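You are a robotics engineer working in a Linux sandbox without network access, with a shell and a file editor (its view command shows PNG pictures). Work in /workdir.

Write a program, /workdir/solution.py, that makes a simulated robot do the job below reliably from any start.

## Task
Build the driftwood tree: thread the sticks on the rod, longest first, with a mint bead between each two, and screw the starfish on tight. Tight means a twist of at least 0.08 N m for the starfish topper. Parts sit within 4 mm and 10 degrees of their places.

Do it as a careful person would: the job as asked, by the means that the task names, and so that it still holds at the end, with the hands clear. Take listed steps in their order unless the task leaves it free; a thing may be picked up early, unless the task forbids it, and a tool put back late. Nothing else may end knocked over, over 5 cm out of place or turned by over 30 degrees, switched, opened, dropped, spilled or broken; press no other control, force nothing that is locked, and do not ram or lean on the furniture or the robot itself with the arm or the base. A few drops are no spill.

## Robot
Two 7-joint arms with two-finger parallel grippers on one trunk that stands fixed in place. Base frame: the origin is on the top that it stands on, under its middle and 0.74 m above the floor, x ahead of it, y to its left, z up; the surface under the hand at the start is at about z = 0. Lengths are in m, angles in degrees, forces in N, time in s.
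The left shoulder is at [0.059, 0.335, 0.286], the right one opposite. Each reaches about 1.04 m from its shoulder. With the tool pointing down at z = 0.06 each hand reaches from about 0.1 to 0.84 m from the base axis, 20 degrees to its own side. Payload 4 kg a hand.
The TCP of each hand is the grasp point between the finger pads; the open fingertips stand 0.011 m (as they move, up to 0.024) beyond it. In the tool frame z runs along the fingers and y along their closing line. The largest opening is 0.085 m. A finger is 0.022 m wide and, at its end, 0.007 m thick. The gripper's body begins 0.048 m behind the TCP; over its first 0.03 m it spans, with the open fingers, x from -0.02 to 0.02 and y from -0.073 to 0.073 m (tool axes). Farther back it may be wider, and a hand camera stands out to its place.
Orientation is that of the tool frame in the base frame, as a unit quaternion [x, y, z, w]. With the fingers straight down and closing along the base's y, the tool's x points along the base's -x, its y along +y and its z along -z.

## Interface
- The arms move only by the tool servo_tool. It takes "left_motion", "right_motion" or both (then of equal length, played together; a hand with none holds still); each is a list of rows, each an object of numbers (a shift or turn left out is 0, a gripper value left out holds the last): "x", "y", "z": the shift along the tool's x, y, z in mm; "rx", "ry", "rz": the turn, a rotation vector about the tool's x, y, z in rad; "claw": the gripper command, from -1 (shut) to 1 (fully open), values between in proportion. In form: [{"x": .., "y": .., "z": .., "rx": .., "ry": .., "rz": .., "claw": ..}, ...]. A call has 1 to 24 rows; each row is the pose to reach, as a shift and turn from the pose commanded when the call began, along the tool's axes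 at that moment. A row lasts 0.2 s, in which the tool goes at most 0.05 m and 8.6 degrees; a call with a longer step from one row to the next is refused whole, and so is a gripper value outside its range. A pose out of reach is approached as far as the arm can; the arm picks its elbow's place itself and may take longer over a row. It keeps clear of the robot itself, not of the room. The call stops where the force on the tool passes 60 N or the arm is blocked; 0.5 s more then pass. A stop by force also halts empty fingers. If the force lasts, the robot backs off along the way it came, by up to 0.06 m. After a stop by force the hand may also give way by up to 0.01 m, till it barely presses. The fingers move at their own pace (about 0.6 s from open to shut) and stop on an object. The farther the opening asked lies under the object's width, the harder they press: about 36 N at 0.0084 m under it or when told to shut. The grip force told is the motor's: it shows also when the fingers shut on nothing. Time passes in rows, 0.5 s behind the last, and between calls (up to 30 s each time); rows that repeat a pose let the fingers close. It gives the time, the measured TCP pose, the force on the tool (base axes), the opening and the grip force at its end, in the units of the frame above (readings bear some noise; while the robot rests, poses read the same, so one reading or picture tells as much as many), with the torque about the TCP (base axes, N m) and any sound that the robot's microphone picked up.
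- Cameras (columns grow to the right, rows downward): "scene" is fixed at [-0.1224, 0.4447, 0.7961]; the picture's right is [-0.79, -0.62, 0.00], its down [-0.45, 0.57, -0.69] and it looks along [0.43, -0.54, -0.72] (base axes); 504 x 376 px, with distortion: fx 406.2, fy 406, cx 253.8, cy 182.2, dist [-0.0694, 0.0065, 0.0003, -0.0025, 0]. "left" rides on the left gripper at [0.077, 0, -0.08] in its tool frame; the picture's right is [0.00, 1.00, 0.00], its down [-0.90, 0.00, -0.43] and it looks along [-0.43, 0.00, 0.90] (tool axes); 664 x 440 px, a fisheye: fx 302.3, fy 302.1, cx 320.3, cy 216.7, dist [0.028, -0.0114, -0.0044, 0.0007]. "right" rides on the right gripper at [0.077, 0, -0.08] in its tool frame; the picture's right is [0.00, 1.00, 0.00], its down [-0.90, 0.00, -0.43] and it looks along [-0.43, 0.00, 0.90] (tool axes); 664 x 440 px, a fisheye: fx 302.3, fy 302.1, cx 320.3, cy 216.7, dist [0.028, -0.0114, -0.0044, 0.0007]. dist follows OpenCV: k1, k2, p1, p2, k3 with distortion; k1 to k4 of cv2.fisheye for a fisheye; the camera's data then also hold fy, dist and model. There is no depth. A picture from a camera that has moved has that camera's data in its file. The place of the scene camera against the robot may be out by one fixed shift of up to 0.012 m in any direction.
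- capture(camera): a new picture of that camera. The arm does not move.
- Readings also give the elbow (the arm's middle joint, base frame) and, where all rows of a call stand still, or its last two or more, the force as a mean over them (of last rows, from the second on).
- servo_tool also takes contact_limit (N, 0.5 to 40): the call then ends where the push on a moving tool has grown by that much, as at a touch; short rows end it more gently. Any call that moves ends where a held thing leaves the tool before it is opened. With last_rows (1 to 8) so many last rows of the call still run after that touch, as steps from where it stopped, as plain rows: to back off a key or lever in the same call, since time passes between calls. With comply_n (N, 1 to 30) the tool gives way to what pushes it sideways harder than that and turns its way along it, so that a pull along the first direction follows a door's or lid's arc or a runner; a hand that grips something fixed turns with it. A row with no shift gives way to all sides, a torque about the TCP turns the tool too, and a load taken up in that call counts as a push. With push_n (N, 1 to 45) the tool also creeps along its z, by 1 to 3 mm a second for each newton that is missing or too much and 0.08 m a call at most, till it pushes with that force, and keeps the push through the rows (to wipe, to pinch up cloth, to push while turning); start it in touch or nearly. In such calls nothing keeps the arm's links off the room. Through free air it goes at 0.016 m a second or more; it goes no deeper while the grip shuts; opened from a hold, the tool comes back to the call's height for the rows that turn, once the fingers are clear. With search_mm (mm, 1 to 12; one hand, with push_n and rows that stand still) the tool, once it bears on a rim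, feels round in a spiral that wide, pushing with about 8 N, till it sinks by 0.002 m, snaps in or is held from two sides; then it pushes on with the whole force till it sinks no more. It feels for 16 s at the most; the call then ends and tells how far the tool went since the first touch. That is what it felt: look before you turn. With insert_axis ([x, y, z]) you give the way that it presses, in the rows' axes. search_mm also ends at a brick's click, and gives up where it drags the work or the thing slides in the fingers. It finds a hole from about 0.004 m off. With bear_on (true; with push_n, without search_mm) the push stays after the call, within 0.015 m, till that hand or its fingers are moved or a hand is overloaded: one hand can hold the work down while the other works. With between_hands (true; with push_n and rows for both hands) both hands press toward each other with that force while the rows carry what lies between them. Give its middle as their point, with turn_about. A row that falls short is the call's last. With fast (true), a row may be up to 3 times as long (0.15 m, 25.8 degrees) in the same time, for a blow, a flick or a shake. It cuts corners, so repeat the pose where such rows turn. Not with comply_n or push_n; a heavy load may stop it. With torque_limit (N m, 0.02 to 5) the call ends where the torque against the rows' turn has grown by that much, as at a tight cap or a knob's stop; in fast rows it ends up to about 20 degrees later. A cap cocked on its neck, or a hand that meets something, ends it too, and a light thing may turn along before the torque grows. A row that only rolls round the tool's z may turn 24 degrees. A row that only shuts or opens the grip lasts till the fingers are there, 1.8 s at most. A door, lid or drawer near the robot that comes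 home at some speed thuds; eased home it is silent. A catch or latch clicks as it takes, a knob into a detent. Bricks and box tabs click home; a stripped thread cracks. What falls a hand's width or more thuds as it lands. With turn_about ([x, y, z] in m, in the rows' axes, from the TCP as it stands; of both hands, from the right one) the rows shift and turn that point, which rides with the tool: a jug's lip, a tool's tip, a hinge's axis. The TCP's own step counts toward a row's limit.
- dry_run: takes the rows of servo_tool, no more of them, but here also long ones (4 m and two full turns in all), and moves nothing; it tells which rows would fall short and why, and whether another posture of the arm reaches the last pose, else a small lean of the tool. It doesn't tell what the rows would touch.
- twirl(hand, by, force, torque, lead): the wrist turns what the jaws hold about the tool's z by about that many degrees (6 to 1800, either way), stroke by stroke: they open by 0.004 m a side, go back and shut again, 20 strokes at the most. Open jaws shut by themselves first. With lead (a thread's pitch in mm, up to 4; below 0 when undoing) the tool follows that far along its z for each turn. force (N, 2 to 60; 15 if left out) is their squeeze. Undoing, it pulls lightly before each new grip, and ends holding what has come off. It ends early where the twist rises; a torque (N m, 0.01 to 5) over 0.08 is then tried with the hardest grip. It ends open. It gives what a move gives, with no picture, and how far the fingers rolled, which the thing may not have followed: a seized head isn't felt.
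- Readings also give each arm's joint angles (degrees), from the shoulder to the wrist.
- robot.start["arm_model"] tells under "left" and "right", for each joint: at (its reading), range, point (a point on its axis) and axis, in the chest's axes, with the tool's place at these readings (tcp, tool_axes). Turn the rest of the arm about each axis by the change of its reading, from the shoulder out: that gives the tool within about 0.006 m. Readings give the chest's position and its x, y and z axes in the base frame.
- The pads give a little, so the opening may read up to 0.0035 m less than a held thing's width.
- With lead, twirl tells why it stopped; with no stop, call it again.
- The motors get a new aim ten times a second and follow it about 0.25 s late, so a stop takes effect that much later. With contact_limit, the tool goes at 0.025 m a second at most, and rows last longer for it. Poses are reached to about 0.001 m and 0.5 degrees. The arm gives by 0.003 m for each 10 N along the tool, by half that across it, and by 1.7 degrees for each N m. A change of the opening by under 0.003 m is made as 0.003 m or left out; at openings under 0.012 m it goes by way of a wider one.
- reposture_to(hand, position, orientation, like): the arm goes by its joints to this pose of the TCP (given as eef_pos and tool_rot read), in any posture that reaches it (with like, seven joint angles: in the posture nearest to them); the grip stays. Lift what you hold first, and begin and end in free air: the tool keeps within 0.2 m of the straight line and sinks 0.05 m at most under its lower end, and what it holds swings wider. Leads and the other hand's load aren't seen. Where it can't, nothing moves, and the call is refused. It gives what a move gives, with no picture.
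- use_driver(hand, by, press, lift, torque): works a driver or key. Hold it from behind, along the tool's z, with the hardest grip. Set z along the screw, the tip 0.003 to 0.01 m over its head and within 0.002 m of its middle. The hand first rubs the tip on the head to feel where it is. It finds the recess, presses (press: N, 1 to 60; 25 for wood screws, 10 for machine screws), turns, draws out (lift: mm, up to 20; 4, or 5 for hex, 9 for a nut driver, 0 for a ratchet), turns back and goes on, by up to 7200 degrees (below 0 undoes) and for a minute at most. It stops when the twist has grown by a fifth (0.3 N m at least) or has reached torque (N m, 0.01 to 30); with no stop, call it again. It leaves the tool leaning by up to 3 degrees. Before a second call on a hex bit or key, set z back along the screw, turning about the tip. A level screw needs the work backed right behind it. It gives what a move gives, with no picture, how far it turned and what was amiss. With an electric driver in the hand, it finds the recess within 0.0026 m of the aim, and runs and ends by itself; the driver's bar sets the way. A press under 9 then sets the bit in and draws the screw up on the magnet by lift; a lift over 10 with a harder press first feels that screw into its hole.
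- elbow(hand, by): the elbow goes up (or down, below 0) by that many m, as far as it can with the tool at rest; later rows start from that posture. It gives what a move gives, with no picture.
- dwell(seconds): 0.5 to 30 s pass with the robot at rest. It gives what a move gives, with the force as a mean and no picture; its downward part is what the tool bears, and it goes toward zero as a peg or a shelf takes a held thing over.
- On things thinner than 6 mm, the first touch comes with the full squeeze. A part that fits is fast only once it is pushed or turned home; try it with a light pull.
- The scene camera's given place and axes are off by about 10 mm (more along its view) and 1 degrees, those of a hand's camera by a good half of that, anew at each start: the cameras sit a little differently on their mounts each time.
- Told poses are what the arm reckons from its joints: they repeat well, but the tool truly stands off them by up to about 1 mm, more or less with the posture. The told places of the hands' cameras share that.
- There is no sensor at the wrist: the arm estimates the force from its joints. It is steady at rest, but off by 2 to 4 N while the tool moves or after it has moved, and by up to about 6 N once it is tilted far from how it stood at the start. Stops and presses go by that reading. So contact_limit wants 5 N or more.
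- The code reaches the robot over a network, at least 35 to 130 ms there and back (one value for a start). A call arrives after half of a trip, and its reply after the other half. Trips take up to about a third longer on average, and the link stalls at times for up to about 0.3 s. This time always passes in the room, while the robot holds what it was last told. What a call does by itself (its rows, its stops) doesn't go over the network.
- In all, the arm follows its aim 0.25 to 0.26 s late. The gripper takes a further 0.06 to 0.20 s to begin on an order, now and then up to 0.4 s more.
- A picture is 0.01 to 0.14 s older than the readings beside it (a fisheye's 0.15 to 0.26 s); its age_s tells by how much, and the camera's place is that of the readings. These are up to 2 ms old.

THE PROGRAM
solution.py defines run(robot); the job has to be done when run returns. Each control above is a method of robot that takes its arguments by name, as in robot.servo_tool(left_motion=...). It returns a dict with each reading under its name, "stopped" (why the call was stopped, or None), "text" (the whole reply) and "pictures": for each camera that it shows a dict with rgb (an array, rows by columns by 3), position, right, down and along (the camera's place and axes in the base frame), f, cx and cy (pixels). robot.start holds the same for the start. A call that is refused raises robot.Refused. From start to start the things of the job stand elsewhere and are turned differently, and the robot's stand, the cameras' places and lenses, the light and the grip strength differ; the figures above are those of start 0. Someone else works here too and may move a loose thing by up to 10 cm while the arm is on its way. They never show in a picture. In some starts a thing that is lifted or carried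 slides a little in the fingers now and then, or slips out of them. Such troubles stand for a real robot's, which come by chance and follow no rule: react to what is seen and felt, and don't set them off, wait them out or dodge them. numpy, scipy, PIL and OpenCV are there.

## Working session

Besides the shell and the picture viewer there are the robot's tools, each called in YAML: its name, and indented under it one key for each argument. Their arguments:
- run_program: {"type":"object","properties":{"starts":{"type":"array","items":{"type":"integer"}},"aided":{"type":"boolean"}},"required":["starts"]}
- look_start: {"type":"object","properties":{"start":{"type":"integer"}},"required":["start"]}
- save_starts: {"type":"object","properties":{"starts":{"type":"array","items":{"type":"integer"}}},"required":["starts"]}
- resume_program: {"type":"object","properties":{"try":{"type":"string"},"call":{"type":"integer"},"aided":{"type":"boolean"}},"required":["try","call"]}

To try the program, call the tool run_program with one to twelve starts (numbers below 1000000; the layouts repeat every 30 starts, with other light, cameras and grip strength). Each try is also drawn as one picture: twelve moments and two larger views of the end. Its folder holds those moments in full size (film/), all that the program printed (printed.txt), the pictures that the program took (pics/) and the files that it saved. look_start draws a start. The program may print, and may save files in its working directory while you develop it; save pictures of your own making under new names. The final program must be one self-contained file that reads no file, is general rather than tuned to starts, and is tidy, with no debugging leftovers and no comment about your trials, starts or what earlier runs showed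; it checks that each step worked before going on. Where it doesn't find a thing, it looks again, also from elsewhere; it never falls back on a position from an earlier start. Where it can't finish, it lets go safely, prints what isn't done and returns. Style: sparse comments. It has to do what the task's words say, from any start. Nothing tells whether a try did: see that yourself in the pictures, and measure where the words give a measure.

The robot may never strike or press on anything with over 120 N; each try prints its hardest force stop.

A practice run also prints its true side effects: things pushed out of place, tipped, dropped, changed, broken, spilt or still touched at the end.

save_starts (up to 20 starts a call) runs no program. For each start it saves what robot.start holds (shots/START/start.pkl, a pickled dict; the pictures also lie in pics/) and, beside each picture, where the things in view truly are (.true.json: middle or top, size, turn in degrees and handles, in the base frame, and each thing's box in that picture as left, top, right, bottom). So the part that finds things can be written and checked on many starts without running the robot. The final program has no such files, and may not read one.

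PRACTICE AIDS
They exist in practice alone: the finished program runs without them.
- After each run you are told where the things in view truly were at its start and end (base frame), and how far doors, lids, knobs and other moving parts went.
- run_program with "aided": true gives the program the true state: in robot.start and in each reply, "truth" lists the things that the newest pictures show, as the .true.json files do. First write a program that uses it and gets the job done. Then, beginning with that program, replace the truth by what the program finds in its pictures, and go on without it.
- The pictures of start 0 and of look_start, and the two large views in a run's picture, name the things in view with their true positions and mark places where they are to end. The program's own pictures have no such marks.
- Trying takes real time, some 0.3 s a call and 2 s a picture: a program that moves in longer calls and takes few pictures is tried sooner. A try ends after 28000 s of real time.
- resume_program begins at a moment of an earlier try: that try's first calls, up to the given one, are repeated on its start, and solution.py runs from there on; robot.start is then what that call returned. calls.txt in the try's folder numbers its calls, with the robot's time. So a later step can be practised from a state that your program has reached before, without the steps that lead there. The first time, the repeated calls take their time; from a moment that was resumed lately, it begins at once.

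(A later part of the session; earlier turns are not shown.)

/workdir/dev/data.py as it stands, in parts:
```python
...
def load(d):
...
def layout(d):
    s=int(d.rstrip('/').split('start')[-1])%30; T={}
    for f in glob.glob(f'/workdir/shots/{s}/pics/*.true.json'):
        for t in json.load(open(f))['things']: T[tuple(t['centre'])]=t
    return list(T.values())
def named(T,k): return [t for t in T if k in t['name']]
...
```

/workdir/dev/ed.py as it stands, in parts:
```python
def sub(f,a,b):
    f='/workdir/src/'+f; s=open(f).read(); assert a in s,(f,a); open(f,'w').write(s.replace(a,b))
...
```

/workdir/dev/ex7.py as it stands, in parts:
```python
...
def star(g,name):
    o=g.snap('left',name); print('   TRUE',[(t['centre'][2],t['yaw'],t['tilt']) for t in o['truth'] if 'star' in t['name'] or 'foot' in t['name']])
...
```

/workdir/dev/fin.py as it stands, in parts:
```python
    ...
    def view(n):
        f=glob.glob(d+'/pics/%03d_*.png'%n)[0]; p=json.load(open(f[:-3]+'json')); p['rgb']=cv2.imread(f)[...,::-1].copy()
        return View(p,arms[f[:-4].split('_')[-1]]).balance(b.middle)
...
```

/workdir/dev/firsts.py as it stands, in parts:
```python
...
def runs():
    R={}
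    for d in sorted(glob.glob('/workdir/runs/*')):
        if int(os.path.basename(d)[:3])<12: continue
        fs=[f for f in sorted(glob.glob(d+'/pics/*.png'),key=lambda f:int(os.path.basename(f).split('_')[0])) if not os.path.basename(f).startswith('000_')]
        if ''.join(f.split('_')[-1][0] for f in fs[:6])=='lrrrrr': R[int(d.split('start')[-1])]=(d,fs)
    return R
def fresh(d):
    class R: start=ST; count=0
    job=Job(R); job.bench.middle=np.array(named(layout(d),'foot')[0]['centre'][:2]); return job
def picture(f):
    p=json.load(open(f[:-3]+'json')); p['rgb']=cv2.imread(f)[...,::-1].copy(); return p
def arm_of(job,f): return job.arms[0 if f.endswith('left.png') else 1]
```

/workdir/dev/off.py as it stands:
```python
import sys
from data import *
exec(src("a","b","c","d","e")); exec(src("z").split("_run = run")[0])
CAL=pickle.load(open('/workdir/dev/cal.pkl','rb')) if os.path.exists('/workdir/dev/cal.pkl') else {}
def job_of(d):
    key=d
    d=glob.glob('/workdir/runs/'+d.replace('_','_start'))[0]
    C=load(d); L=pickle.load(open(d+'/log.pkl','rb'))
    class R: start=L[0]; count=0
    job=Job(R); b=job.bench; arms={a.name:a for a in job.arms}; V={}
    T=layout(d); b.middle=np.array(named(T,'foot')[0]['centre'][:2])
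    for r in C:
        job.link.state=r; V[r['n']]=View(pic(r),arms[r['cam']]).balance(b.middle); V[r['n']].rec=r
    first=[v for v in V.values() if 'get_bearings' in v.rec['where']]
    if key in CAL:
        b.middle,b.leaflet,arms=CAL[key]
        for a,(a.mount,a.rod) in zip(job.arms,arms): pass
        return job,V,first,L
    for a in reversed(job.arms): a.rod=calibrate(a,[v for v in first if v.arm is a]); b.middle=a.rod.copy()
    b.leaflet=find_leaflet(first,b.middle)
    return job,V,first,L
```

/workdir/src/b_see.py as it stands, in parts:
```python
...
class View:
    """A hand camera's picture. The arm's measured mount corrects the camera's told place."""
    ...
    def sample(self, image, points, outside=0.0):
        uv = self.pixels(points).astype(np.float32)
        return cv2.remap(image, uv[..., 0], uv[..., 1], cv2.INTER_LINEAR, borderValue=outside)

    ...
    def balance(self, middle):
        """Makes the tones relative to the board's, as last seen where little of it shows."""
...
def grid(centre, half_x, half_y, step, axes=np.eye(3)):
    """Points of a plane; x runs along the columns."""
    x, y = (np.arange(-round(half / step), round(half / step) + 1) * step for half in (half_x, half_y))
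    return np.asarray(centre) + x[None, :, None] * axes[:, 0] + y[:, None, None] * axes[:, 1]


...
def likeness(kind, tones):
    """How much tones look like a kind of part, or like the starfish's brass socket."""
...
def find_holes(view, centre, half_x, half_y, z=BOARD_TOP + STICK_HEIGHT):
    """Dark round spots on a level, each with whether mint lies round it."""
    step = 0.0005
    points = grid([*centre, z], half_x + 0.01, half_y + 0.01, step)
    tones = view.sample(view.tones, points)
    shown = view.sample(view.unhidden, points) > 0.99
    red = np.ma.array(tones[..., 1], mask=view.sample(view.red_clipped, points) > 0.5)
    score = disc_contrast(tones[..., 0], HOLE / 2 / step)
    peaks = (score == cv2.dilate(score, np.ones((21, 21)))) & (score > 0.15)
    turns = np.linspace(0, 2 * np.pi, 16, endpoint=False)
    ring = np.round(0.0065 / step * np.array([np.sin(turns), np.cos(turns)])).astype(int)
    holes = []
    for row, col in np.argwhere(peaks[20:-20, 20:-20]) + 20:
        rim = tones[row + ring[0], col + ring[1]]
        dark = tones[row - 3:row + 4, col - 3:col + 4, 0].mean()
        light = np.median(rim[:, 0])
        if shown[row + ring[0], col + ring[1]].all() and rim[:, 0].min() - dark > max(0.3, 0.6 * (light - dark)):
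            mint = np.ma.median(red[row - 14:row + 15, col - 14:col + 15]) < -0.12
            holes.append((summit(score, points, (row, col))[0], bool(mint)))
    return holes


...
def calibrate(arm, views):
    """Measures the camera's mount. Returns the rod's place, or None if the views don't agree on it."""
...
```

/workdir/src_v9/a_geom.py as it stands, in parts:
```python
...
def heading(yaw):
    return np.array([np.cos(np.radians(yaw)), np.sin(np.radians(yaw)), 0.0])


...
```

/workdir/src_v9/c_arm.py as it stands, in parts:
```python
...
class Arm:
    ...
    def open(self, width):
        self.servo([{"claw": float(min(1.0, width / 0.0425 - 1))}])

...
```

```bash
cd /workdir/dev && cat t42.py && cat t43.py && cat firsts.py && cat ed.py
```

```text
from firsts import *
R=runs(); out={}
for s,(d,fs) in sorted(R.items(),reverse=True)[int(sys.argv[1])::2]:
    job=fresh(d); m=job.bench.middle; T=layout(d)
    for k,f in enumerate(fs[:32 if s in (1079,) else 10]):
        v=View(picture(f),arm_of(job,f)).balance(m)
        for kind in ('bead','stick'):
            for t in named(T,kind):
                h=find_holes(v,t['centre'][:2],.012,.012)
                if not h: continue
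                old=np.median(v.sample(v.tones,h[0][0]+.0065*np.array([[heading(a) for a in np.arange(0,360,22.5)]]))[...,1])<-.12
                out.setdefault((kind,s==1079),[]).append((old,h[0][1]))
for k,v in out.items(): print(k,len(v),'mint old/new',np.sum(v,0))
from firsts import *
import off,io,contextlib
R=runs(); G=off.__dict__
code=src("b")
for boost in eval(sys.argv[1]):
    exec(code.replace('+= 4 * np.clip','+= %s * np.clip'%boost),G); row=[]
    for s in (1079,305,1008,131,1114,7,125,102):
        d,fs=R[s]; job=fresh(d); b=job.bench; star=named(layout(d),'starfish')[0]
        with contextlib.redirect_stdout(io.StringIO()):
            mk=lambda f:G['View'](picture(f),arm_of(job,f)).balance(b.middle)
            V=[mk(f) for f in fs[:10]]
            for a in reversed(job.arms): a.rod=G['calibrate'](a,[v for v in V if v.arm is a])
            b.leaflet=G['find_leaflet'](V,b.middle); groups=[V]
            if s==1079:
                C=[c for c in load(d) if 'look_round' in c['where']][:48]; groups+=[[mk(c['file']) for c in C[i:i+6]] for i in range(0,48,6)]
            res=[]
            for g in groups:
                looks=job.looks(g,'starfish'); p=G['spot'](b.places[-1],looks,b.middle,b.leaflet)
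                if p is None: res.append('none')
                elif np.linalg.norm(p.centre-star['centre'])>.04: res.append('WRONG')
                else: p,mis=G['outline'](p,looks,b.middle); res.append('%.2f/%.0f'%(mis,1000*np.linalg.norm(p.centre-star['centre'])))
        row.append('%d: %s'%(s,' '.join(res)))
    print(boost,' | '.join(row),flush=True)
from off import *
import re
np.set_printoptions(precision=3,suppress=True,linewidth=200)
ST=pickle.load(open('/workdir/shots/0/start.pkl','rb'))
def runs():
    R={}
    for d in sorted(glob.glob('/workdir/runs/*')):
        if int(os.path.basename(d)[:3])<12: continue
        fs=[f for f in sorted(glob.glob(d+'/pics/*.png'),key=lambda f:int(os.path.basename(f).split('_')[0])) if not os.path.basename(f).startswith('000_')]
        if ''.join(f.split('_')[-1][0] for f in fs[:6])=='lrrrrr': R[int(d.split('start')[-1])]=(d,fs)
    return R
def fresh(d):
    class R: start=ST; count=0
    job=Job(R); job.bench.middle=np.array(named(layout(d),'foot')[0]['centre'][:2]); return job
def picture(f):
    p=json.load(open(f[:-3]+'json')); p['rgb']=cv2.imread(f)[...,::-1].copy(); return p
def arm_of(job,f): return job.arms[0 if f.endswith('left.png') else 1]
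def sub(f,a,b):
    f='/workdir/src/'+f; s=open(f).read(); assert a in s,(f,a); open(f,'w').write(s.replace(a,b))
def rep(f,a,b,new):
    f='/workdir/src/'+f; s=open(f).read(); i=s.index(a); open(f,'w').write(s[:i]+new+(s[s.index(b,i+1):] if b else ''))
A,B,C,D,E,Z='a_geom.py','b_see.py','c_arm.py','d_bench.py','e_job.py','z_debug.py'
```

```bash
cd /workdir/dev && cat > t44.py <<'EOF'
from firsts import *
R=runs(); out=[]
for s,(d,fs) in sorted(R.items(),reverse=True)[int(sys.argv[1])::2]:
    job=fresh(d); m=job.bench.middle; T=layout(d)
    for k,f in enumerate(fs[:32 if s in (1079,) else 10]):
        v=View(picture(f),arm_of(job,f)).balance(m)
        for kind in ('bead','stick'):
            for t in named(T,kind):
                h=find_holes(v,t['centre'][:2],.012,.012)
                if not h: continue
                p=h[0][0]
                ring=p+.0065*np.array([[heading(a) for a in np.arange(0,360,22.5)]])
                g=grid(p,.007,.007,.0005)
                red=v.sample(v.tones,g)[...,1]; cl=v.sample(v.red_clipped,g)>.5
                out.append((s,k,kind,np.median(v.sample(v.tones,ring)[...,1]),v.sample(v.red_clipped,ring).mean(),np.median(red[~cl]) if (~cl).any() else np.nan,cl.mean(),np.median(red),v.sample(v.glare,ring).mean(),np.percentile(red,25)))
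pickle.dump(out,open('/tmp/m%s.pkl'%sys.argv[1],'wb'))
EOF
(OMP_NUM_THREADS=1 timeout 550 python3 t44.py 0 & OMP_NUM_THREADS=1 timeout 550 python3 t44.py 1; wait)
python3 - <<'EOF'
import pickle,numpy as np
o=pickle.load(open('/tmp/m0.pkl','rb'))+pickle.load(open('/tmp/m1.pkl','rb'))
print(len(o))
for r in o:
    if (r[2]=='stick' and r[5]<-0.10) or (r[2]=='bead' and (r[5]>-0.14 or r[3]>-0.12)): print(r[:3],np.round(r[3:],2))
EOF
```

```text
8828
(1079, 1, 'bead') [-0.04  0.92 -0.13  0.47 -0.08  0.98 -0.13]
(1079, 1, 'bead') [-0.05  0.99 -0.13  0.56 -0.06  1.   -0.12]
(1079, 1, 'bead') [-0.05  0.71 -0.15  0.36 -0.12  1.   -0.16]
(1079, 1, 'bead') [-0.03  0.96 -0.12  0.59 -0.05  0.99 -0.1 ]
(1079, 1, 'bead') [-0.04  0.96 -0.08  0.53 -0.05  1.   -0.08]
(1079, 3, 'bead') [-0.05  0.99 -0.2   0.5  -0.09  1.   -0.2 ]
(1079, 3, 'bead') [-0.06  0.8  -0.21  0.38 -0.12  0.99 -0.25]
(1079, 4, 'bead') [-0.05  0.98 -0.2   0.51 -0.09  1.   -0.19]
(1079, 4, 'bead') [-0.08  0.48 -0.21  0.25 -0.19  0.99 -0.25]
(1079, 4, 'bead') [-0.06  0.78 -0.2   0.4  -0.12  1.   -0.23]
(1079, 4, 'bead') [-0.07  0.57 -0.18  0.3  -0.15  0.98 -0.22]
(1079, 5, 'bead') [-0.05  0.94 -0.21  0.42 -0.12  1.   -0.23]
(1079, 5, 'bead') [-0.11  0.39 -0.2   0.22 -0.18  0.99 -0.26]
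(1079, 5, 'bead') [-0.1   0.38 -0.19  0.21 -0.18  1.   -0.25]
(1079, 10, 'bead') [-0.11  0.44 -0.15  0.28 -0.13  0.75 -0.18]
(1079, 11, 'bead') [-0.12  0.43 -0.18  0.25 -0.15  0.78 -0.22]
(1079, 11, 'bead') [-0.07  0.61 -0.19  0.32 -0.15  0.94 -0.24]
(1079, 11, 'bead') [-0.07  0.58 -0.18  0.33 -0.13  0.93 -0.22]
(1079, 12, 'bead') [-0.08  0.42 -0.15  0.24 -0.12  0.7  -0.16]
(1079, 16, 'bead') [-0.03  0.98 -0.1   0.53 -0.05  0.99 -0.1 ]
(1079, 16, 'bead') [-0.05  0.85 -0.16  0.41 -0.1   1.   -0.17]
(1079, 16, 'bead') [-0.09  0.49 -0.19  0.22 -0.17  0.96 -0.24]
(1079, 16, 'bead') [-0.07  0.55 -0.19  0.28 -0.17  0.99 -0.23]
(1079, 16, 'bead') [-0.08  0.5  -0.2   0.27 -0.18  0.99 -0.24]
(1079, 17, 'bead') [-0.05  0.89 -0.18  0.45 -0.1   1.   -0.19]
(1079, 17, 'bead') [-0.05  0.91 -0.13  0.51 -0.08  1.   -0.13]
(1079, 17, 'bead') [-0.1   0.41 -0.17  0.15 -0.16  0.98 -0.2 ]
(1079, 17, 'bead') [-0.05  1.   -0.14  0.53 -0.07  1.   -0.14]
(1079, 17, 'bead') [-0.05  0.9  -0.16  0.4  -0.11  0.99 -0.18]
(1079, 19, 'bead') [-0.08  0.54 -0.2   0.32 -0.14  0.97 -0.25]
(1079, 19, 'bead') [-0.06  0.74 -0.21  0.37 -0.13  1.   -0.26]
(1079, 19, 'bead') [-0.08  0.58 -0.22  0.29 -0.17  1.   -0.28]
(1079, 19, 'bead') [-0.05  0.85 -0.24  0.41 -0.13  1.   -0.28]
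(1079, 19, 'bead') [-0.05  0.78 -0.25  0.35 -0.16  1.   -0.32]
(1079, 20, 'bead') [-0.03  0.99 -0.27  0.52 -0.08  1.   -0.27]
(1079, 20, 'bead') [-0.02  1.   -0.2   0.5  -0.08  1.   -0.2 ]
(1079, 21, 'bead') [-0.09  0.56 -0.22  0.29 -0.17  1.   -0.29]
(1079, 21, 'bead') [-0.04  0.9  -0.17  0.47 -0.08  0.99 -0.18]
(1079, 22, 'bead') [-0.05  0.66 -0.14  0.4  -0.09  0.89 -0.15]
(1079, 22, 'bead') [-0.06  0.68 -0.19  0.39 -0.13  0.97 -0.21]
(1079, 22, 'bead') [-0.05  0.84 -0.19  0.5  -0.09  0.98 -0.18]
(1079, 22, 'bead') [-0.05  0.94 -0.21  0.49 -0.09  0.99 -0.22]
(1079, 23, 'bead') [-0.07  0.63 -0.19  0.33 -0.16  0.93 -0.22]
(1079, 27, 'bead') [-0.03  0.95 -0.16  0.56 -0.05  0.98 -0.14]
(1079, 27, 'bead') [-0.03  0.99 -0.16  0.52 -0.06  1.   -0.15]
(1079, 27, 'bead') [-0.05  0.97 -0.16  0.52 -0.07  0.99 -0.16]
(1079, 27, 'bead') [-0.05  0.89 -0.17  0.47 -0.09  0.99 -0.18]
(1079, 27, 'bead') [-0.04  0.96 -0.15  0.53 -0.07  1.   -0.14]
(1079, 28, 'bead') [-0.1   0.43 -0.19  0.2  -0.17  0.99 -0.23]
(1079, 29, 'bead') [-0.06  0.8  -0.14  0.34 -0.11  1.   -0.16]
(1079, 29, 'bead') [-0.09  0.5  -0.18  0.24 -0.16  0.99 -0.22]
(305, 6, 'bead') [-0.05  0.97 -0.39  0.5  -0.22  0.   -0.39]
(305, 6, 'bead') [-0.07  0.91 -0.41  0.46 -0.25  0.   -0.41]
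(305, 6, 'stick') [-0.05  0.97 -0.11  0.57 -0.05  0.   -0.1 ]
(305, 6, 'stick') [-0.05  0.99 -0.18  0.6  -0.05  0.05 -0.16]
(305, 6, 'stick') [-0.05  1.   -0.13  0.6  -0.05  0.   -0.11]
(305, 7, 'stick') [-0.05  0.98 -0.13  0.6  -0.05  0.   -0.12]
(305, 7, 'stick') [-0.05  0.98 -0.12  0.59 -0.05  0.   -0.1 ]
(305, 8, 'stick') [-0.05  0.9  -0.1   0.54 -0.05  0.   -0.1 ]
(305, 8, 'stick') [-0.05  0.97 -0.13  0.56 -0.05  0.   -0.13]
(305, 9, 'bead') [-0.09  0.81 -0.39  0.39 -0.32  0.   -0.41]
(305, 9, 'stick') [-0.05  1.   -0.14  0.58 -0.05  0.   -0.12]
```

```bash
cd /workdir/dev && cat > /tmp/e.py <<'EOF'
from ed import *
sub(B,"mask=view.sample(view.red_clipped, points) > 0.5)","mask=view.sample(view.red_clipped * view.glare, points) > 0.5)")
EOF
PYTHONPATH=. python3 /tmp/e.py; (OMP_NUM_THREADS=1 timeout 550 python3 t42.py 0 & OMP_NUM_THREADS=1 timeout 550 python3 t42.py 1; wait); sed -n 280,325p ../src/e_job.py; ls -d ../runs/*1079*
```

```text
('stick', False) 2499 mint old/new [0 0]
('bead', False) 1802 mint old/new [1802 1802]
('stick', False) 2510 mint old/new [0 0]
('bead', False) 1805 mint old/new [1802 1805]
('bead', True) 105 mint old/new [ 54 102]
('stick', True) 107 mint old/new [0 0]
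    def circle_rod(self, arm, height):
        self.clear_for(arm)
        views = []
        for yaw, lean, way in ((70, -15, -90), (110, -25, 0), (140, -8, 180), (190, -15, 90)):
            place = np.r_[self.bench.middle, ROD_TOP + height] + 0.015 * heading(way * arm.side)
            self.bench.travel(arm, pose_with(CAMERA_AT, place, yaw * arm.side, lean))
            views.append(self.look(arm))
        return views

    def get_bearings(self):
        views = self.find_bench()
        for arm in reversed(self.arms):
            for height in (0.135, 0.15, 0.165):
                if arm.rod is None:
                    views += self.circle_rod(arm, height)
                    arm.rod = calibrate(arm, [view for view in views if view.arm is arm])
            if arm.rod is None:
                raise Trouble(f"the {arm.name} camera can't make out the rod")
            self.bench.middle = arm.rod.copy()
        self.bench.leaflet = find_leaflet(views, self.bench.middle) or self.bench.leaflet
        self.take_stock(views)

    def survey(self, arm, target, ways, heights):
        self.clear_for(arm)
        views = []
        for way in ways:
            pose = self.planner.vantage(arm, target, way, heights)
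            if pose is not None:
                self.bench.travel(arm, pose)
                arm.open(0.085)
                views.append(self.look(arm))
        return views

    def look_round(self):
        self.rounds += 1
        ways = 130 + 50 * self.rounds + np.array([0, 120, 240])
        views = [view for arm in self.arms for view in
                 self.survey(arm, np.r_[self.bench.middle + [0.04, 0.19 * arm.side], 0], ways, (0.42, 0.47))]
        leaflet = find_leaflet(views, self.bench.middle)
        if leaflet and np.allclose(leaflet[2], self.bench.leaflet[2], atol=0.03):
            self.bench.leaflet = leaflet
        self.take_stock(views)

    def look_at_tree(self):
        arm = min(self.arms, key=lambda arm: abs(arm.pose[1] - self.bench.middle[1]))
        views = self.survey(arm, self.bench.places[-2].centre, (0, 45, 135, 180, 225, 315), (0.15, 0.2, 0.25))
../runs/052_start1079
../runs/053_start1079
```

```bash
cd /workdir/dev && cat > t45.py <<'EOF'
from firsts import *
R=runs()
d,fs=R[1079]; job=fresh(d); b=job.bench; star=named(layout(d),'starfish')[0]; print(d,star['centre'],b.middle)
mk=lambda f:View(picture(f),arm_of(job,f)).balance(b.middle)
V=[mk(f) for f in fs[:10]]
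for a in reversed(job.arms): a.rod=calibrate(a,[v for v in V if v.arm is a])
C=[c for c in load(d) if 'look_round' in c['where']][:6]
W=[mk(c['file']) for c in C]
rows=[]
for v in W:
    im=v.picture['rgb'][...,::-1]; lk=(255*likeness('starfish',v.tones)*v.unhidden).astype(np.uint8)
    rows.append(np.vstack([im,np.dstack([lk]*3)]))
    print(v.arm.name,v.arm.board_tone,v.arm.slate_tone)
im=np.vstack([np.hstack(rows[:3]),np.hstack(rows[3:])])
cv2.imwrite('/workdir/view/g.png',cv2.resize(im,None,fx=.8,fy=.8,interpolation=cv2.INTER_AREA))
EOF
OMP_NUM_THREADS=1 timeout 300 python3 t45.py
```

```text
/workdir/runs/053_start1079 [0.392, -0.049, 0.044] [0.268 0.08 ]
left [ 5.194  0.142 -0.331] [ 4.474 -0.032 -0.024]
left [ 5.194  0.142 -0.331] [ 4.474 -0.032 -0.024]
left [ 5.194  0.142 -0.331] [ 4.474 -0.032 -0.024]
right [ 5.537  0.116 -0.283] [ 5.285 -0.028 -0.025]
right [ 5.537  0.116 -0.283] [ 5.285 -0.028 -0.025]
right [ 5.537  0.116 -0.283] [ 5.285 -0.028 -0.025]
```

View /workdir/view/g.png

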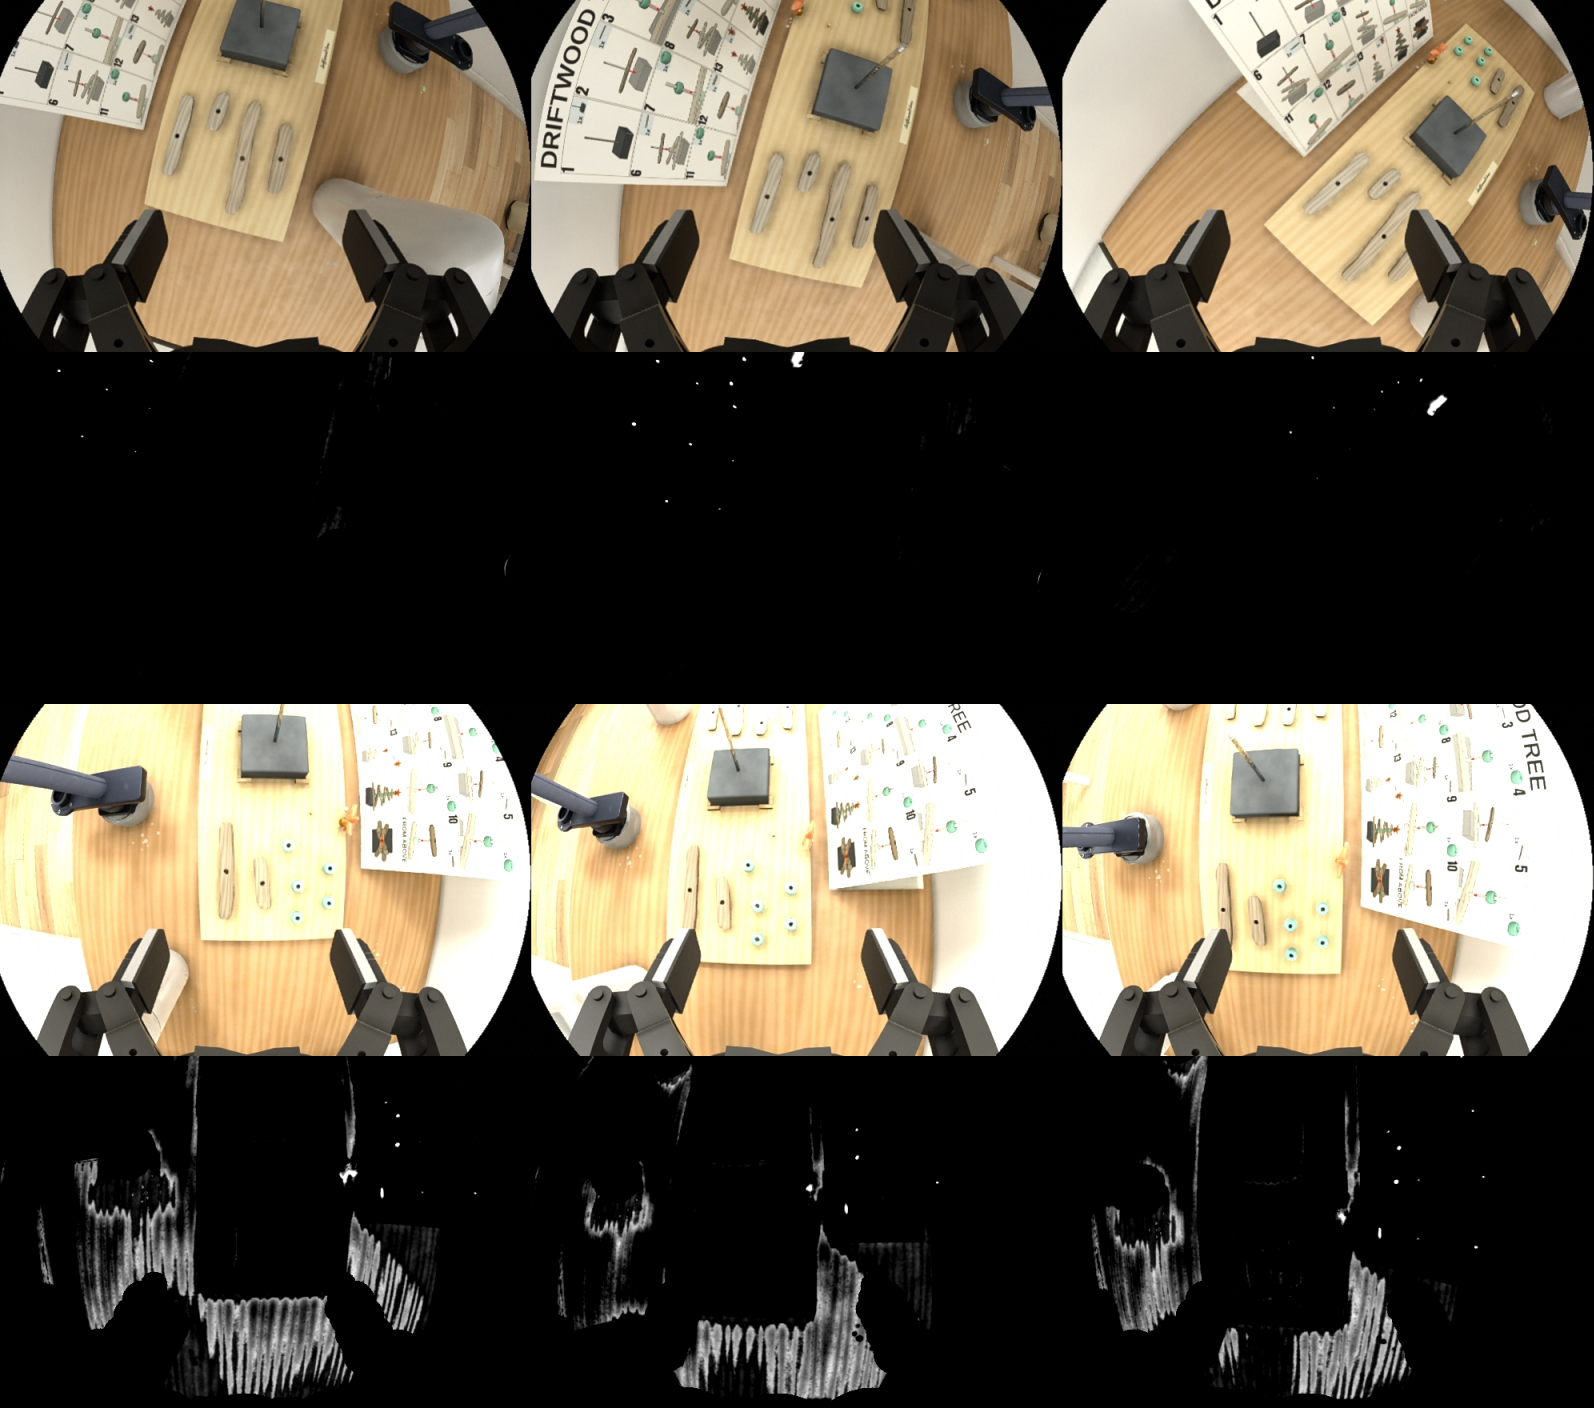

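```bash
cd /workdir && grep -n "red_clipped" src/b_see.py && ./mk.sh
```

```text
76:        self.red_clipped, self.glare, _ = cv2.split(np.float32(cv2.blur(rgb, (3, 3)) > 245))
157:        np.maximum(self.tones[..., 1], -0.05, out=self.tones[..., 1], where=self.red_clipped > 0)
251:    red = np.ma.array(tones[..., 1], mask=view.sample(view.red_clipped * view.glare, points) > 0.5)
1806 solution.py
```

run_program:
  starts: [1079,305]
  aided: true

```text
start 1079: the program ran to its end; ended at 1716 s after 920 calls; force stops 0; side effects: none; picture: runs/054_start1079/film.png
truly, at the start (base frame, m): driftwood stick middle [0.243, 0.295, 0.019], turned -88.0 degrees; mint barrel bead middle [0.291, -0.092, 0.02], turned 167.0 degrees; driftwood stick middle [0.187, -0.135, 0.019], turned -92.0 degrees; mint barrel bead middle [0.308, -0.16, 0.02], turned -90.0 degrees; driftwood stick middle [0.359, 0.285, 0.019], turned -93.0 degrees; mint barrel bead middle [0.308, -0.215, 0.02], turned -90.0 degrees; driftwood stick middle [0.183, 0.28, 0.019], turned -87.0 degrees; mint barrel bead middle [0.363, -0.13, 0.02], turned -90.0 degrees; driftwood stick middle [0.248, -0.155, 0.019], turned -86.0 degrees; mint barrel bead middle [0.363, -0.19, 0.02], turned -90.0 degrees; driftwood stick middle [0.301, 0.23, 0.019], turned -93.0 degrees; starfish topper middle [0.392, -0.049, 0.044], turned -104.0 degrees; driftwood tree leaflet middle [0.528, 0.08, 0.133], turned -90.0 degrees; slate tree foot middle [0.268, 0.08, 0.115], turned -90.0 degrees; driftwood project board middle [0.268, 0.08, 0.011], turned -90.0 degrees
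truly, at the end (base frame, m): driftwood stick middle [0.268, 0.079, 0.059], turned -82.0 degrees; mint barrel bead middle [0.268, 0.079, 0.189], turned 157.0 degrees; driftwood stick middle [0.267, 0.08, 0.087], turned -133.0 degrees; driftwood stick middle [0.266, 0.08, 0.116], turned 101.0 degrees; driftwood stick middle [0.268, 0.079, 0.145], turned -109.0 degrees; driftwood stick middle [0.268, 0.079, 0.174], turned -74.0 degrees; driftwood stick middle [0.268, 0.079, 0.203], turned -109.0 degrees; starfish topper middle [0.268, 0.08, 0.242], turned 90.0 degrees
Not done: the 165 mm stick is still turned by 20 degrees.
Not done: the 90 mm stick is still turned by 12 degrees.

start 305: the program ran to its end; ended at 998 s after 490 calls; force stops 0; side effects: none; picture: runs/054_start305/film.png
truly, at the start (base frame, m): driftwood stick middle [0.243, 0.245, 0.019], turned -88.0 degrees; mint barrel bead middle [0.308, -0.155, 0.02], turned -90.0 degrees; driftwood stick middle [0.187, -0.185, 0.019], turned -92.0 degrees; mint barrel bead middle [0.308, -0.21, 0.02], turned -90.0 degrees; driftwood stick middle [0.359, 0.235, 0.019], turned -93.0 degrees; mint barrel bead middle [0.308, -0.265, 0.02], turned -90.0 degrees; driftwood stick middle [0.183, 0.23, 0.019], turned -87.0 degrees; mint barrel bead middle [0.363, -0.18, 0.02], turned -90.0 degrees; driftwood stick middle [0.248, -0.205, 0.019], turned -86.0 degrees; mint barrel bead middle [0.363, -0.24, 0.02], turned -90.0 degrees; driftwood stick middle [0.301, 0.18, 0.019], turned -93.0 degrees; starfish topper middle [0.319, -0.062, 0.044], turned 3.0 degrees; driftwood tree leaflet middle [0.522, 0.022, 0.133], turned -88.0 degrees; slate tree foot middle [0.268, 0.03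, 0.115], turned -90.0 degrees; driftwood project board middle [0.268, 0.03, 0.011], turned -90.0 degrees
truly, at the end (base frame, m): driftwood stick middle [0.267, 0.029, 0.059], turned -83.0 degrees; driftwood stick middle [0.267, 0.03, 0.087], turned -115.0 degrees; mint barrel bead middle [0.267, 0.029, 0.102], turned -94.0 degrees; driftwood stick middle [0.268, 0.03, 0.116], turned 109.0 degrees; mint barrel bead middle [0.268, 0.029, 0.189], turned -92.0 degrees; driftwood stick middle [0.268, 0.03, 0.145], turned -101.0 degrees; driftwood stick middle [0.268, 0.029, 0.174], turned -64.0 degrees; mint barrel bead middle [0.268, 0.029, 0.16], turned -90.0 degrees; driftwood stick middle [0.268, 0.029, 0.203], turned -97.0 degrees; starfish topper middle [0.268, 0.03, 0.242], turned 93.0 degrees
  #483 stroke last 4.205908581470794 None 0.61 [(0.242, 93.0)]
The tree is built and the starfish is tight.
```

```bash
cd /workdir && cp -r src src_v10 && grep -v "^ *#[0-9]* stroke\|lowered\|held" runs/054_start1079/out.txt | cut -c1-230 | head -150
```

```text
  fit starfish [ 529.2 -516.1   32. ] [70.  0.  0.] True misfit 0.53
  #44 stock bea22(22,-171) bea22(94,-209) bea22(39,-239) bea22(39,-294) bea22(94,-269) sta54(260,-595,T0) sti65(32,150) sti90(-20,-233) sti115(-85,200) sti140(89,205) sti165(-79,-214) sti190(-25,215)
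  fit starfish [ 572.6 -496.3 -120.5] [-93.  20.   0.] False misfit 0.23
  #68 inspected: true-est [ 443.7 -187.7  164.5] yaw -11 tilt 0
  #68 TROUBLE no hand can bring the starfish to the rod
Starting this step again, because no hand can bring the starfish to the rod.
  fit starfish [ 469.6 -371.8   32. ] [-0.  0.  0.] True misfit 0.54
  #100 stock bea22(22,-171) bea22(39,-239) bea22(93,-209) bea22(93,-269) bea22(39,-294) sta54(200,-451,T0) sti65(32,150) sti90(-20,-234) sti115(-85,200) sti140(89,205) sti165(-80,-214) sti190(-25,215)
  fit starfish [ 413. -346.   32.] [162.   0.   0.] True misfit 0.57
  #121 inspected: true-est [ 224.1 -195.3   12. ] yaw -86 tilt 0
  #121 PLAN 0 stick left [93. 36. 98.] 190.8
  #131 found: true-est [-0.1 -0.4  0.5] yaw -2 tilt 0
  #136 shut 0.024 [-0.   0.2 -0.3]
   #142 the left tool went since the first touch: [-0.0006, -0.0011, -0.0638]
  #142 search [ -0.8   0.9 -74.5] [-0.2 -2.4  0.2]
  #146 PLAN 1 bead right [120.  36. 120.] 255.5
  #157 found: true-est [ 0.6 -1.2  0. ] yaw - tilt 0
  #162 shut 0.0216 [ 0.2 -0.1  0.1]
   #168 the right tool went since the first touch: [-0.0002, -0.001, -0.0759]
  #168 search [ -1.3   0.7 -87. ] [-0.7  0.1  0.2]
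  #172 PLAN 2 stick left [90. 36. 66.] 311.8
  #187 found: true-est [0.3 0.8 0.5] yaw -1 tilt 0
  #192 shut 0.024 [-0.2 -0.3  0.2]
   #198 the left tool went since the first touch: [-0.0001, -0.0002, -0.0631]
  #198 search [ -0.6   0.2 -74.4] [-0.5 -0.6 -0.6]
  #202 PLAN 3 bead right [105.  36. 105.] 370.4
  #214 found: true-est [ 0.3 -1.4  0. ] yaw - tilt 0
  #219 shut 0.0225 [0.2 0.5 0.7]
  #225 search [  0.    0.7 -90.9] [-1.3  0.  -0.8]
  #229 PLAN 4 stick left [-92.  26. 110.] 426.8
  #241 found: true-est [0.5 0.3 0.5] yaw -1 tilt 0
  #246 shut 0.024 [ 0.5 -0.   0.2]
   #253 the left tool went since the first touch: [-0.001, 0.0006, -0.0666]
  #253 search [  1.1   0.7 -77.4] [0.7 0.4 0.3]
  #257 PLAN 5 bead right [135.  26. 135.] 482.3
  #269 found: true-est [ 0.2 -0.7  0. ] yaw - tilt 0
  #274 shut 0.0225 [0.5 0.6 0.3]
   #280 the right tool went since the first touch: [0.0002, -0.0009, -0.0758]
  #280 search [ -1.    0.2 -77.7] [-2.4 -2.2  1.7]
  #284 RESCUE stick 0.115 right [-87.  -0.   0.] 0.025 tilt (0, 0)
  #290 found: true-est [0.7 0.4 0.5] yaw 0 tilt 0
  #295 shut 0.0231 [ 0.4  0.3 -0. ]
  #300 put: true-est [-1.6  1.7  0.3] yaw -1 tilt 0
  #328 fan [0, -2, 0] true [-1, -1, -1]
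  fit starfish [393.4 -48.6  44. ] [72.  0.  0.] True misfit 0.48
  #328 stock bea22(22,-171) bea22(39,-294) sta54(124,-128,T0) sti65(33,150) sti90(-20,-234) sti115(-38,261)
  #328 PLAN 6 stick left [-151.   26. -100.] 606.3
  #338 found: true-est [0.4 0.1 0.5] yaw 0 tilt 0
  #343 shut 0.024 [ 0.3 -0.5  0.3]
   #350 the left tool went since the first touch: [-0.0018, 0.0009, -0.0632]
  #350 search [ -0.7  -0.9 -62.7] [ 1.1 -0.5 -0.8]
  #354 PLAN 7 bead right [120.  26. 120.] 670.3
  #367 found: true-est [ 0.2 -1.   0. ] yaw - tilt 0
  #372 shut 0.0216 [0.5 0.2 0. ]
   #378 the right tool went since the first touch: [-0.0021, -0.0007, 0.0]
  #378 search [  0.4   2.1 -66.5] [ 0.6 -0.9  0.5]
  #381 PLAN 8 stick right [-86.  12. -62.] 728.5
  #388 found: true-est [1.5 0.2 0.5] yaw -1 tilt 0
  #393 shut 0.024 [-0.   0.2  0.3]
   #399 the right tool went since the first touch: [-0.0031, 0.0015, -0.0111]
  #399 search [ -3.   -2.1 -11.3] [-1.8 -0.9  2.5]
   #401 the right tool went since the first touch: [0.0013, -0.0011, -0.0397]
  #401 search [ -1.2  -1.6 -51. ] [-0.2 -0.2  0.5]
  #404 PLAN 9 bead right [135.  12. 135.] 773.1
  #411 found: true-est [-0.4 -0.4  0. ] yaw - tilt 0
  #416 shut 0.0216 [-0.3 -0.2  0.1]
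   #421 the right tool went since the first touch: [-0.0016, 0.0001, -0.0268]
  #421 search [  1.    1.4 -38.1] [-1.5 -0.5  1.7]
  #424 PLAN 10 stick right [-94.  12. -96.] 812.5
  #429 found: true-est [1.3 0.4 0.5] yaw 0 tilt 0
  #434 shut 0.024 [ 0.   0.2 -0.2]
   #439 the right tool went since the first touch: [-0.0014, 0.0015, -0.0108]
  #439 search [ -1.7  -2.1 -21.1] [-2.2 -0.5  2. ]
  fit starfish [392.7 -49.4  44. ] [76.  0.  0.] True misfit 0.28
  #465 inspected: true-est [-0.3 -0.2  0. ] yaw 0 tilt 0
  #495 fan [0, 36, 0, -4, -34, 0] true [-1, -1, -1, 0, -1, -1]
  #495 TURN left [287.  -5. 104. 462.  15.   0.] -36.0
  #509 turned 0.0 None [ 0.8 -0.2  1.1]
  #544 fan [0, -28, -40, 8, -30, -28] true [-1, -29, -29, -28, -29, -28]
  #544 TURN left [340. 136. 102. 218.  30.   0.] 28.0
  #550 turned 0.0177 None [4.3 7.8 0.6]
  #587 fan [0, -22, -18, -16, -24, -16] true [-1, -22, -19, -19, -20, -20]
  #587 TURN left [334. 143. 102. 224.  30.   0.] 22.0
  #593 turned 0.0171 None [ 4.9 10.7 -0.2]
  #627 fan [0, -22, -16, -16, -22, -18] true [-1, -22, -18, -18, -19, -19]
  #627 TURN left [334. 143. 102. 224.  30.   0.] 22.0
  #633 turned 0.0171 None [ 5.2 10.8  1. ]
  #670 fan [0, -22, -14, -14, -22, -16] true [-1, -22, -17, -17, -19, -19]
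  #670 TURN left [334. 143. 102. 224.  30.   0.] 22.0
  #676 turned 0.0168 None [ 5.8 12.   1.1]
  #713 fan [0, -20, -12, -12, -18, -14] true [-1, -20, -15, -14, -16, -17]
  #713 TURN left [332. 145. 102. 226.  30.   0.] 20.0
  #719 turned 0.0168 None [ 4.4 11.4  0. ]
  #755 fan [0, -20, -10, -10, -16, -12] true [-1, -19, -12, -11, -14, -15]
  #755 TURN left [332. 145. 102. 226.  30.   0.] 20.0
  #761 turned 0.0168 None [ 4.7 11.  -0.1]
  #798 fan [0, -22, -10, -10, -18, -14] true [0, -22, -13, -13, -15, -16]
  #798 TURN left [334. 143. 102. 224.  30.   0.] 22.0
  #804 turned 0.0165 None [ 5.2 11.   0.7]
  #841 fan [0, -20, -6, -6, -12, -8] true [0, -19, -9, -8, -11, -11]
  #841 PLAN 11 starfish right [-104.   -0.  -17.] 1470.9
  #850 misfit 0.14 [0.7 0.6 0. ]
  #850 found: true-est [ 1.8 -1.   0. ] yaw 2 tilt 0
  #855 shut 0.0159 [ 0.1 -0.3  0.5]
  #865 rim 0.2 sunk -0.2 
   #866 the right tool went since the first touch: [-0.0033, -0.0002, -0.0031]
  #866 search [-3.3 -1.3 -2.9] [-1.6 -0.3  4.4]
  #867 sunk 2.9 
The tree is built and the starfish is tight.
Not done: the 165 mm stick is still turned by 20 degrees.
Not done: the 90 mm stick is still turned by 12 degrees.
```

View /workdir/runs/054_start1079/film.png

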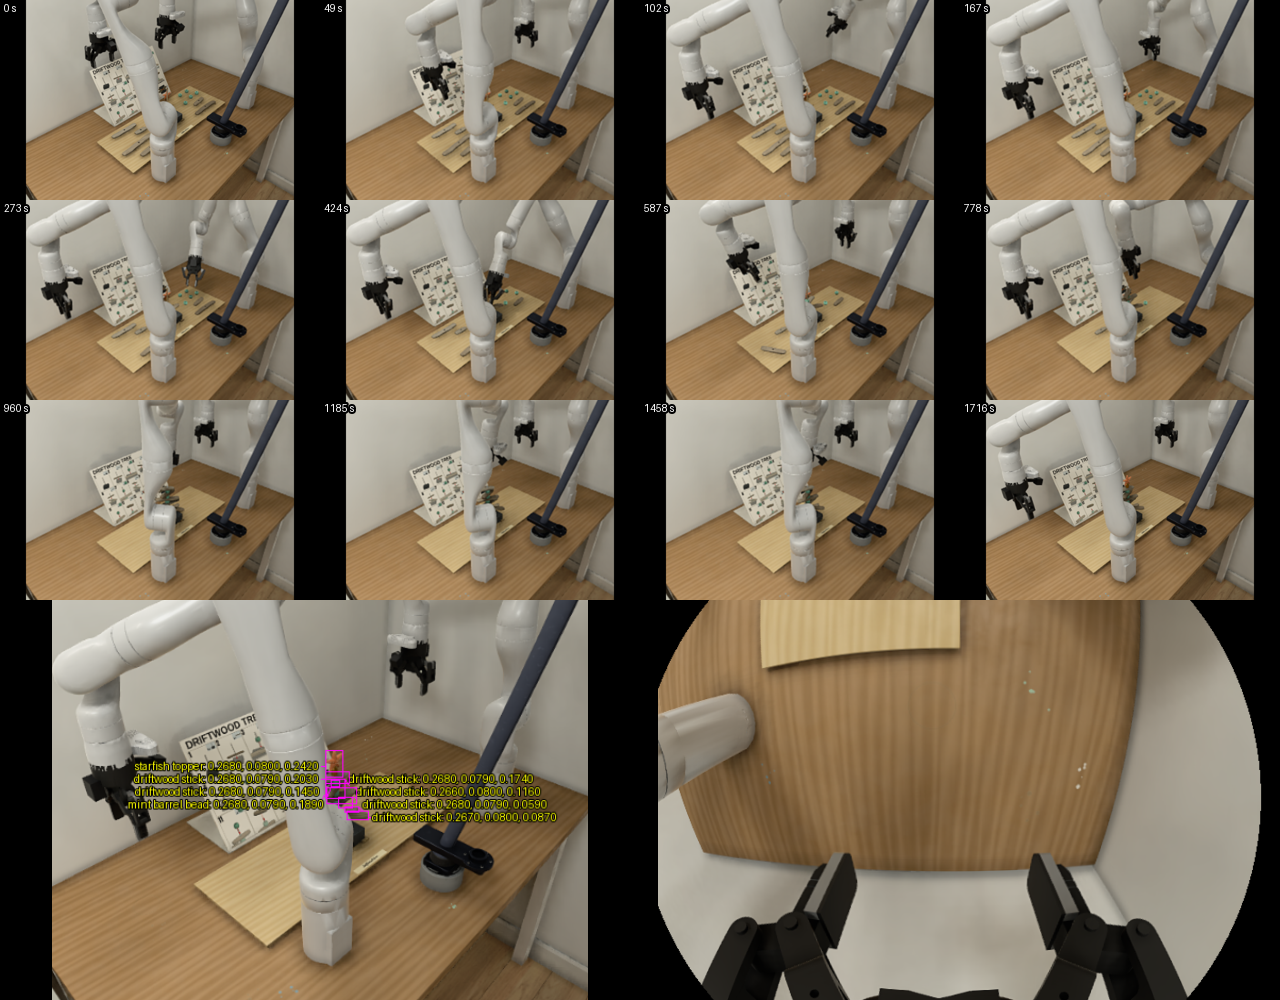

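```bash
cd /workdir/dev && cat off.py | head -60; cat ../src/z_debug.py | head -90; python3 - <<'EOF'
import pickle,numpy as np
np.set_printoptions(precision=3,suppress=True,linewidth=200)
L=pickle.load(open('/workdir/runs/054_start1079/log.pkl','rb'))
print(type(L),len(L)); print(L[0].keys() if hasattr(L[0],'keys') else L[0])
EOF
sed -n 586,600p ../runs/054_start1079/calls.txt | cut -c1-250
```

```text
import sys
from data import *
exec(src("a","b","c","d","e")); exec(src("z").split("_run = run")[0])
CAL=pickle.load(open('/workdir/dev/cal.pkl','rb')) if os.path.exists('/workdir/dev/cal.pkl') else {}
def job_of(d):
    key=d
    d=glob.glob('/workdir/runs/'+d.replace('_','_start'))[0]
    C=load(d); L=pickle.load(open(d+'/log.pkl','rb'))
    class R: start=L[0]; count=0
    job=Job(R); b=job.bench; arms={a.name:a for a in job.arms}; V={}
    T=layout(d); b.middle=np.array(named(T,'foot')[0]['centre'][:2])
    for r in C:
        job.link.state=r; V[r['n']]=View(pic(r),arms[r['cam']]).balance(b.middle); V[r['n']].rec=r
    first=[v for v in V.values() if 'get_bearings' in v.rec['where']]
    if key in CAL:
        b.middle,b.leaflet,arms=CAL[key]
        for a,(a.mount,a.rod) in zip(job.arms,arms): pass
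        return job,V,first,L
    for a in reversed(job.arms): a.rod=calibrate(a,[v for v in first if v.arm is a]); b.middle=a.rod.copy()
    b.leaflet=find_leaflet(first,b.middle)
    return job,V,first,L


import pickle, traceback
class Spy:
    def __init__(s, robot):
        s.r = robot; s.start = robot.start; s.Refused = robot.Refused; s.count = 0; s.log = []
        s.seen = robot.start.get("truth", []); s.everything = list(s.seen)
        s.keep("start", {}, robot.start)
    def keep(s, name, kw, o):
        rec = {k: v for k, v in o.items() if k != "pictures"}
        rec["pictures"] = {c: {k: v for k, v in p.items() if k != "rgb"} for c, p in o.get("pictures", {}).items()}
        rec.update(wall=time.time(), n=s.count, call=name, args=kw, where=[f.name for f in traceback.extract_stack()[-9:-2]])
        s.log.append(rec)
    def __getattr__(s, name):
        def f(**kw):
            s.count += 1
            where = [f.name for f in traceback.extract_stack()]
            how = DROPS.get(s.job.bench.built)
            key = [k for k in kw if k.endswith("_motion")]
            if how and key and "follow" in where and any(a.load is not None for a in s.job.arms) and "pick" not in where and "make_handy" not in where:
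                how[0] -= 1
                if how[0] < 0:
                    del DROPS[s.job.bench.built]
                    rows = kw[key[0]]
                    s.r.servo_tool(**{**kw, key[0]: rows[:max(1, int(len(rows) * how[1]))]})
                    s.r.servo_tool(**{key[0]: [{"claw": 0.6}] * 2})
                    o = dict(s.r.servo_tool(**{key[0]: [{"claw": -1 if how[2] else -0.75}] * 2}), stopped="FAKE the held thing left the tool")
                    s.count += 2; s.keep(name, kw, o); print("  #%d DROP" % s.count, where[-6:-3])
                    return o
            o = getattr(s.r, name)(**kw)
            s.keep(name, kw, o)
            if name == "capture":
                s.seen = o.get("truth", []); s.everything += s.seen
            for l in o.get("text", "").split("\n"):
                if l.startswith("heard") or ("search_mm" in kw and not l.startswith(("left", "right", "chest", "time"))): print("   #%d" % s.count, l)
            return o
        return f
DROPS, RESUME, FAKE = {}, None, None
def TRACE(what, job, arm=None, part=None, *more):
    if what == "fit":
        print("  fit", arm.kind, np.round(arm.centre * 1000, 1), np.round(Rotation.from_matrix(arm.axes).as_euler("ZYX", degrees=True)), arm.sure, "misfit %.2f" % part); return
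    spy = job.link.robot
    if what == "note":
        print("  #%d" % spy.count, arm, "" if part is None else part, *more); return
    if what == "fan":
        b = job.bench; T = [t for l in spy.log[-30:] if l["call"] == "capture" for t in l.get("truth", []) if "stick" in t["name"]]
        true = [([None] + [round(wrap(t["yaw"] - 90 - f, 180)) for t in T if np.linalg.norm(t["centre"] - s.centre) < 0.006])[-1] for s, f in zip(b.stack[::2], FAN)]
        print("  #%d fan" % spy.count, [round(wrap(s.yaw - 90 - f, 180)) for s, f in zip(b.stack[::2], FAN)], "true", true); return
    if arm and part is None:
        if arm.load is None: return
        part = arm.load.in_room(arm.pose)
    if what == "stock":
        print("  #%d stock" % spy.count, " ".join("%s%d(%d,%d%s)" % (p.kind[:3], p.size[0] * 1000, *(p.centre[:2] - job.bench.middle) * 1000, "" if p.sure else ",T%d" % np.degrees(np.arccos(p.axes[2, 2]))) for p in sorted(job.bench.loose, key=lambda p: p.size[0])))
        return
    T = [t for t in spy.log[-1].get("truth", []) if part.kind in t["name"]]
    feet = [t for t in spy.everything if "foot" in t["name"]]
    if not T or not feet:
        return
    t = min(T, key=lambda t: np.linalg.norm(t["centre"] - part.centre))
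    e = (t["centre"] - part.centre + np.r_[arm.rod - feet[0]["centre"][:2], 0]) @ turned(arm.pose[3])
    print("  #%d %s: true-est" % (spy.count, what), np.round(e * 1000, 1), "yaw", "-" if part.kind == "bead" else round(wrap(t["yaw"] - part.yaw, 180)), "tilt", t["tilt"])
def setup(job):
    if RESUME:
        def bearings():
            b = job.bench; b.middle, b.leaflet, n, arms = pickle.loads(RESUME); b.stack = b.places[:n]
            for a, (a.mount, a.rod, a.board_tone) in zip(job.arms, arms): pass
            job.look_round()
        job.get_bearings = bearings
    if FAKE: FAKE(job)
_run = run
def run(robot):
    np.set_printoptions(suppress=True, linewidth=200)
    spy = Spy(robot)
    import io, contextlib
    buf = io.StringIO()
    try:
        with contextlib.redirect_stdout(buf):
            try:
                spy.job = job = Job(spy)
                setup(job)
                job.run()
            except Exception:
                print("CRASH", traceback.format_exc())
    finally:
        pickle.dump(spy.log, open("log.pkl", "wb"))
        open("out.txt", "w").write(buf.getvalue())
        print("\n".join(l[:150] for l in buf.getvalue().split("\n")[-3:]))
<class 'list'> 921
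dict_keys(['stopped', 'text', 'time', 'left_eef_pos', 'left_tool_rot', 'left_wrist_force', 'left_torque', 'left_width', 'left_gripper_force', 'left_joint angles', 'left_elbow', 'right_eef_pos', 'right_tool_rot', 'right_wrist_force', 'right_torque', 'right_width', 'right_gripper_force', 'right_joint angles', 'right_elbow', 'chest position', 'chest axes', 'truth', 'arm_model', 'pictures', 'wall', 'n', 'call', 'args', 'where'])
586 1061.9 s servo_tool
587 1062.5 s capture
588 1067.4 s servo_tool
589 1069.4 s servo_tool
590 1072.3 s servo_tool
591 1077.3 s servo_tool
592 1078.6 s servo_tool
593 1082.4 s servo_tool
594 1084.7 s servo_tool
595 1086.6 s servo_tool
596 1088.8 s reposture_to
597 1090.1 s servo_tool
598 1092.1 s servo_tool
599 1093.2 s servo_tool
600 1093.8 s capture
```

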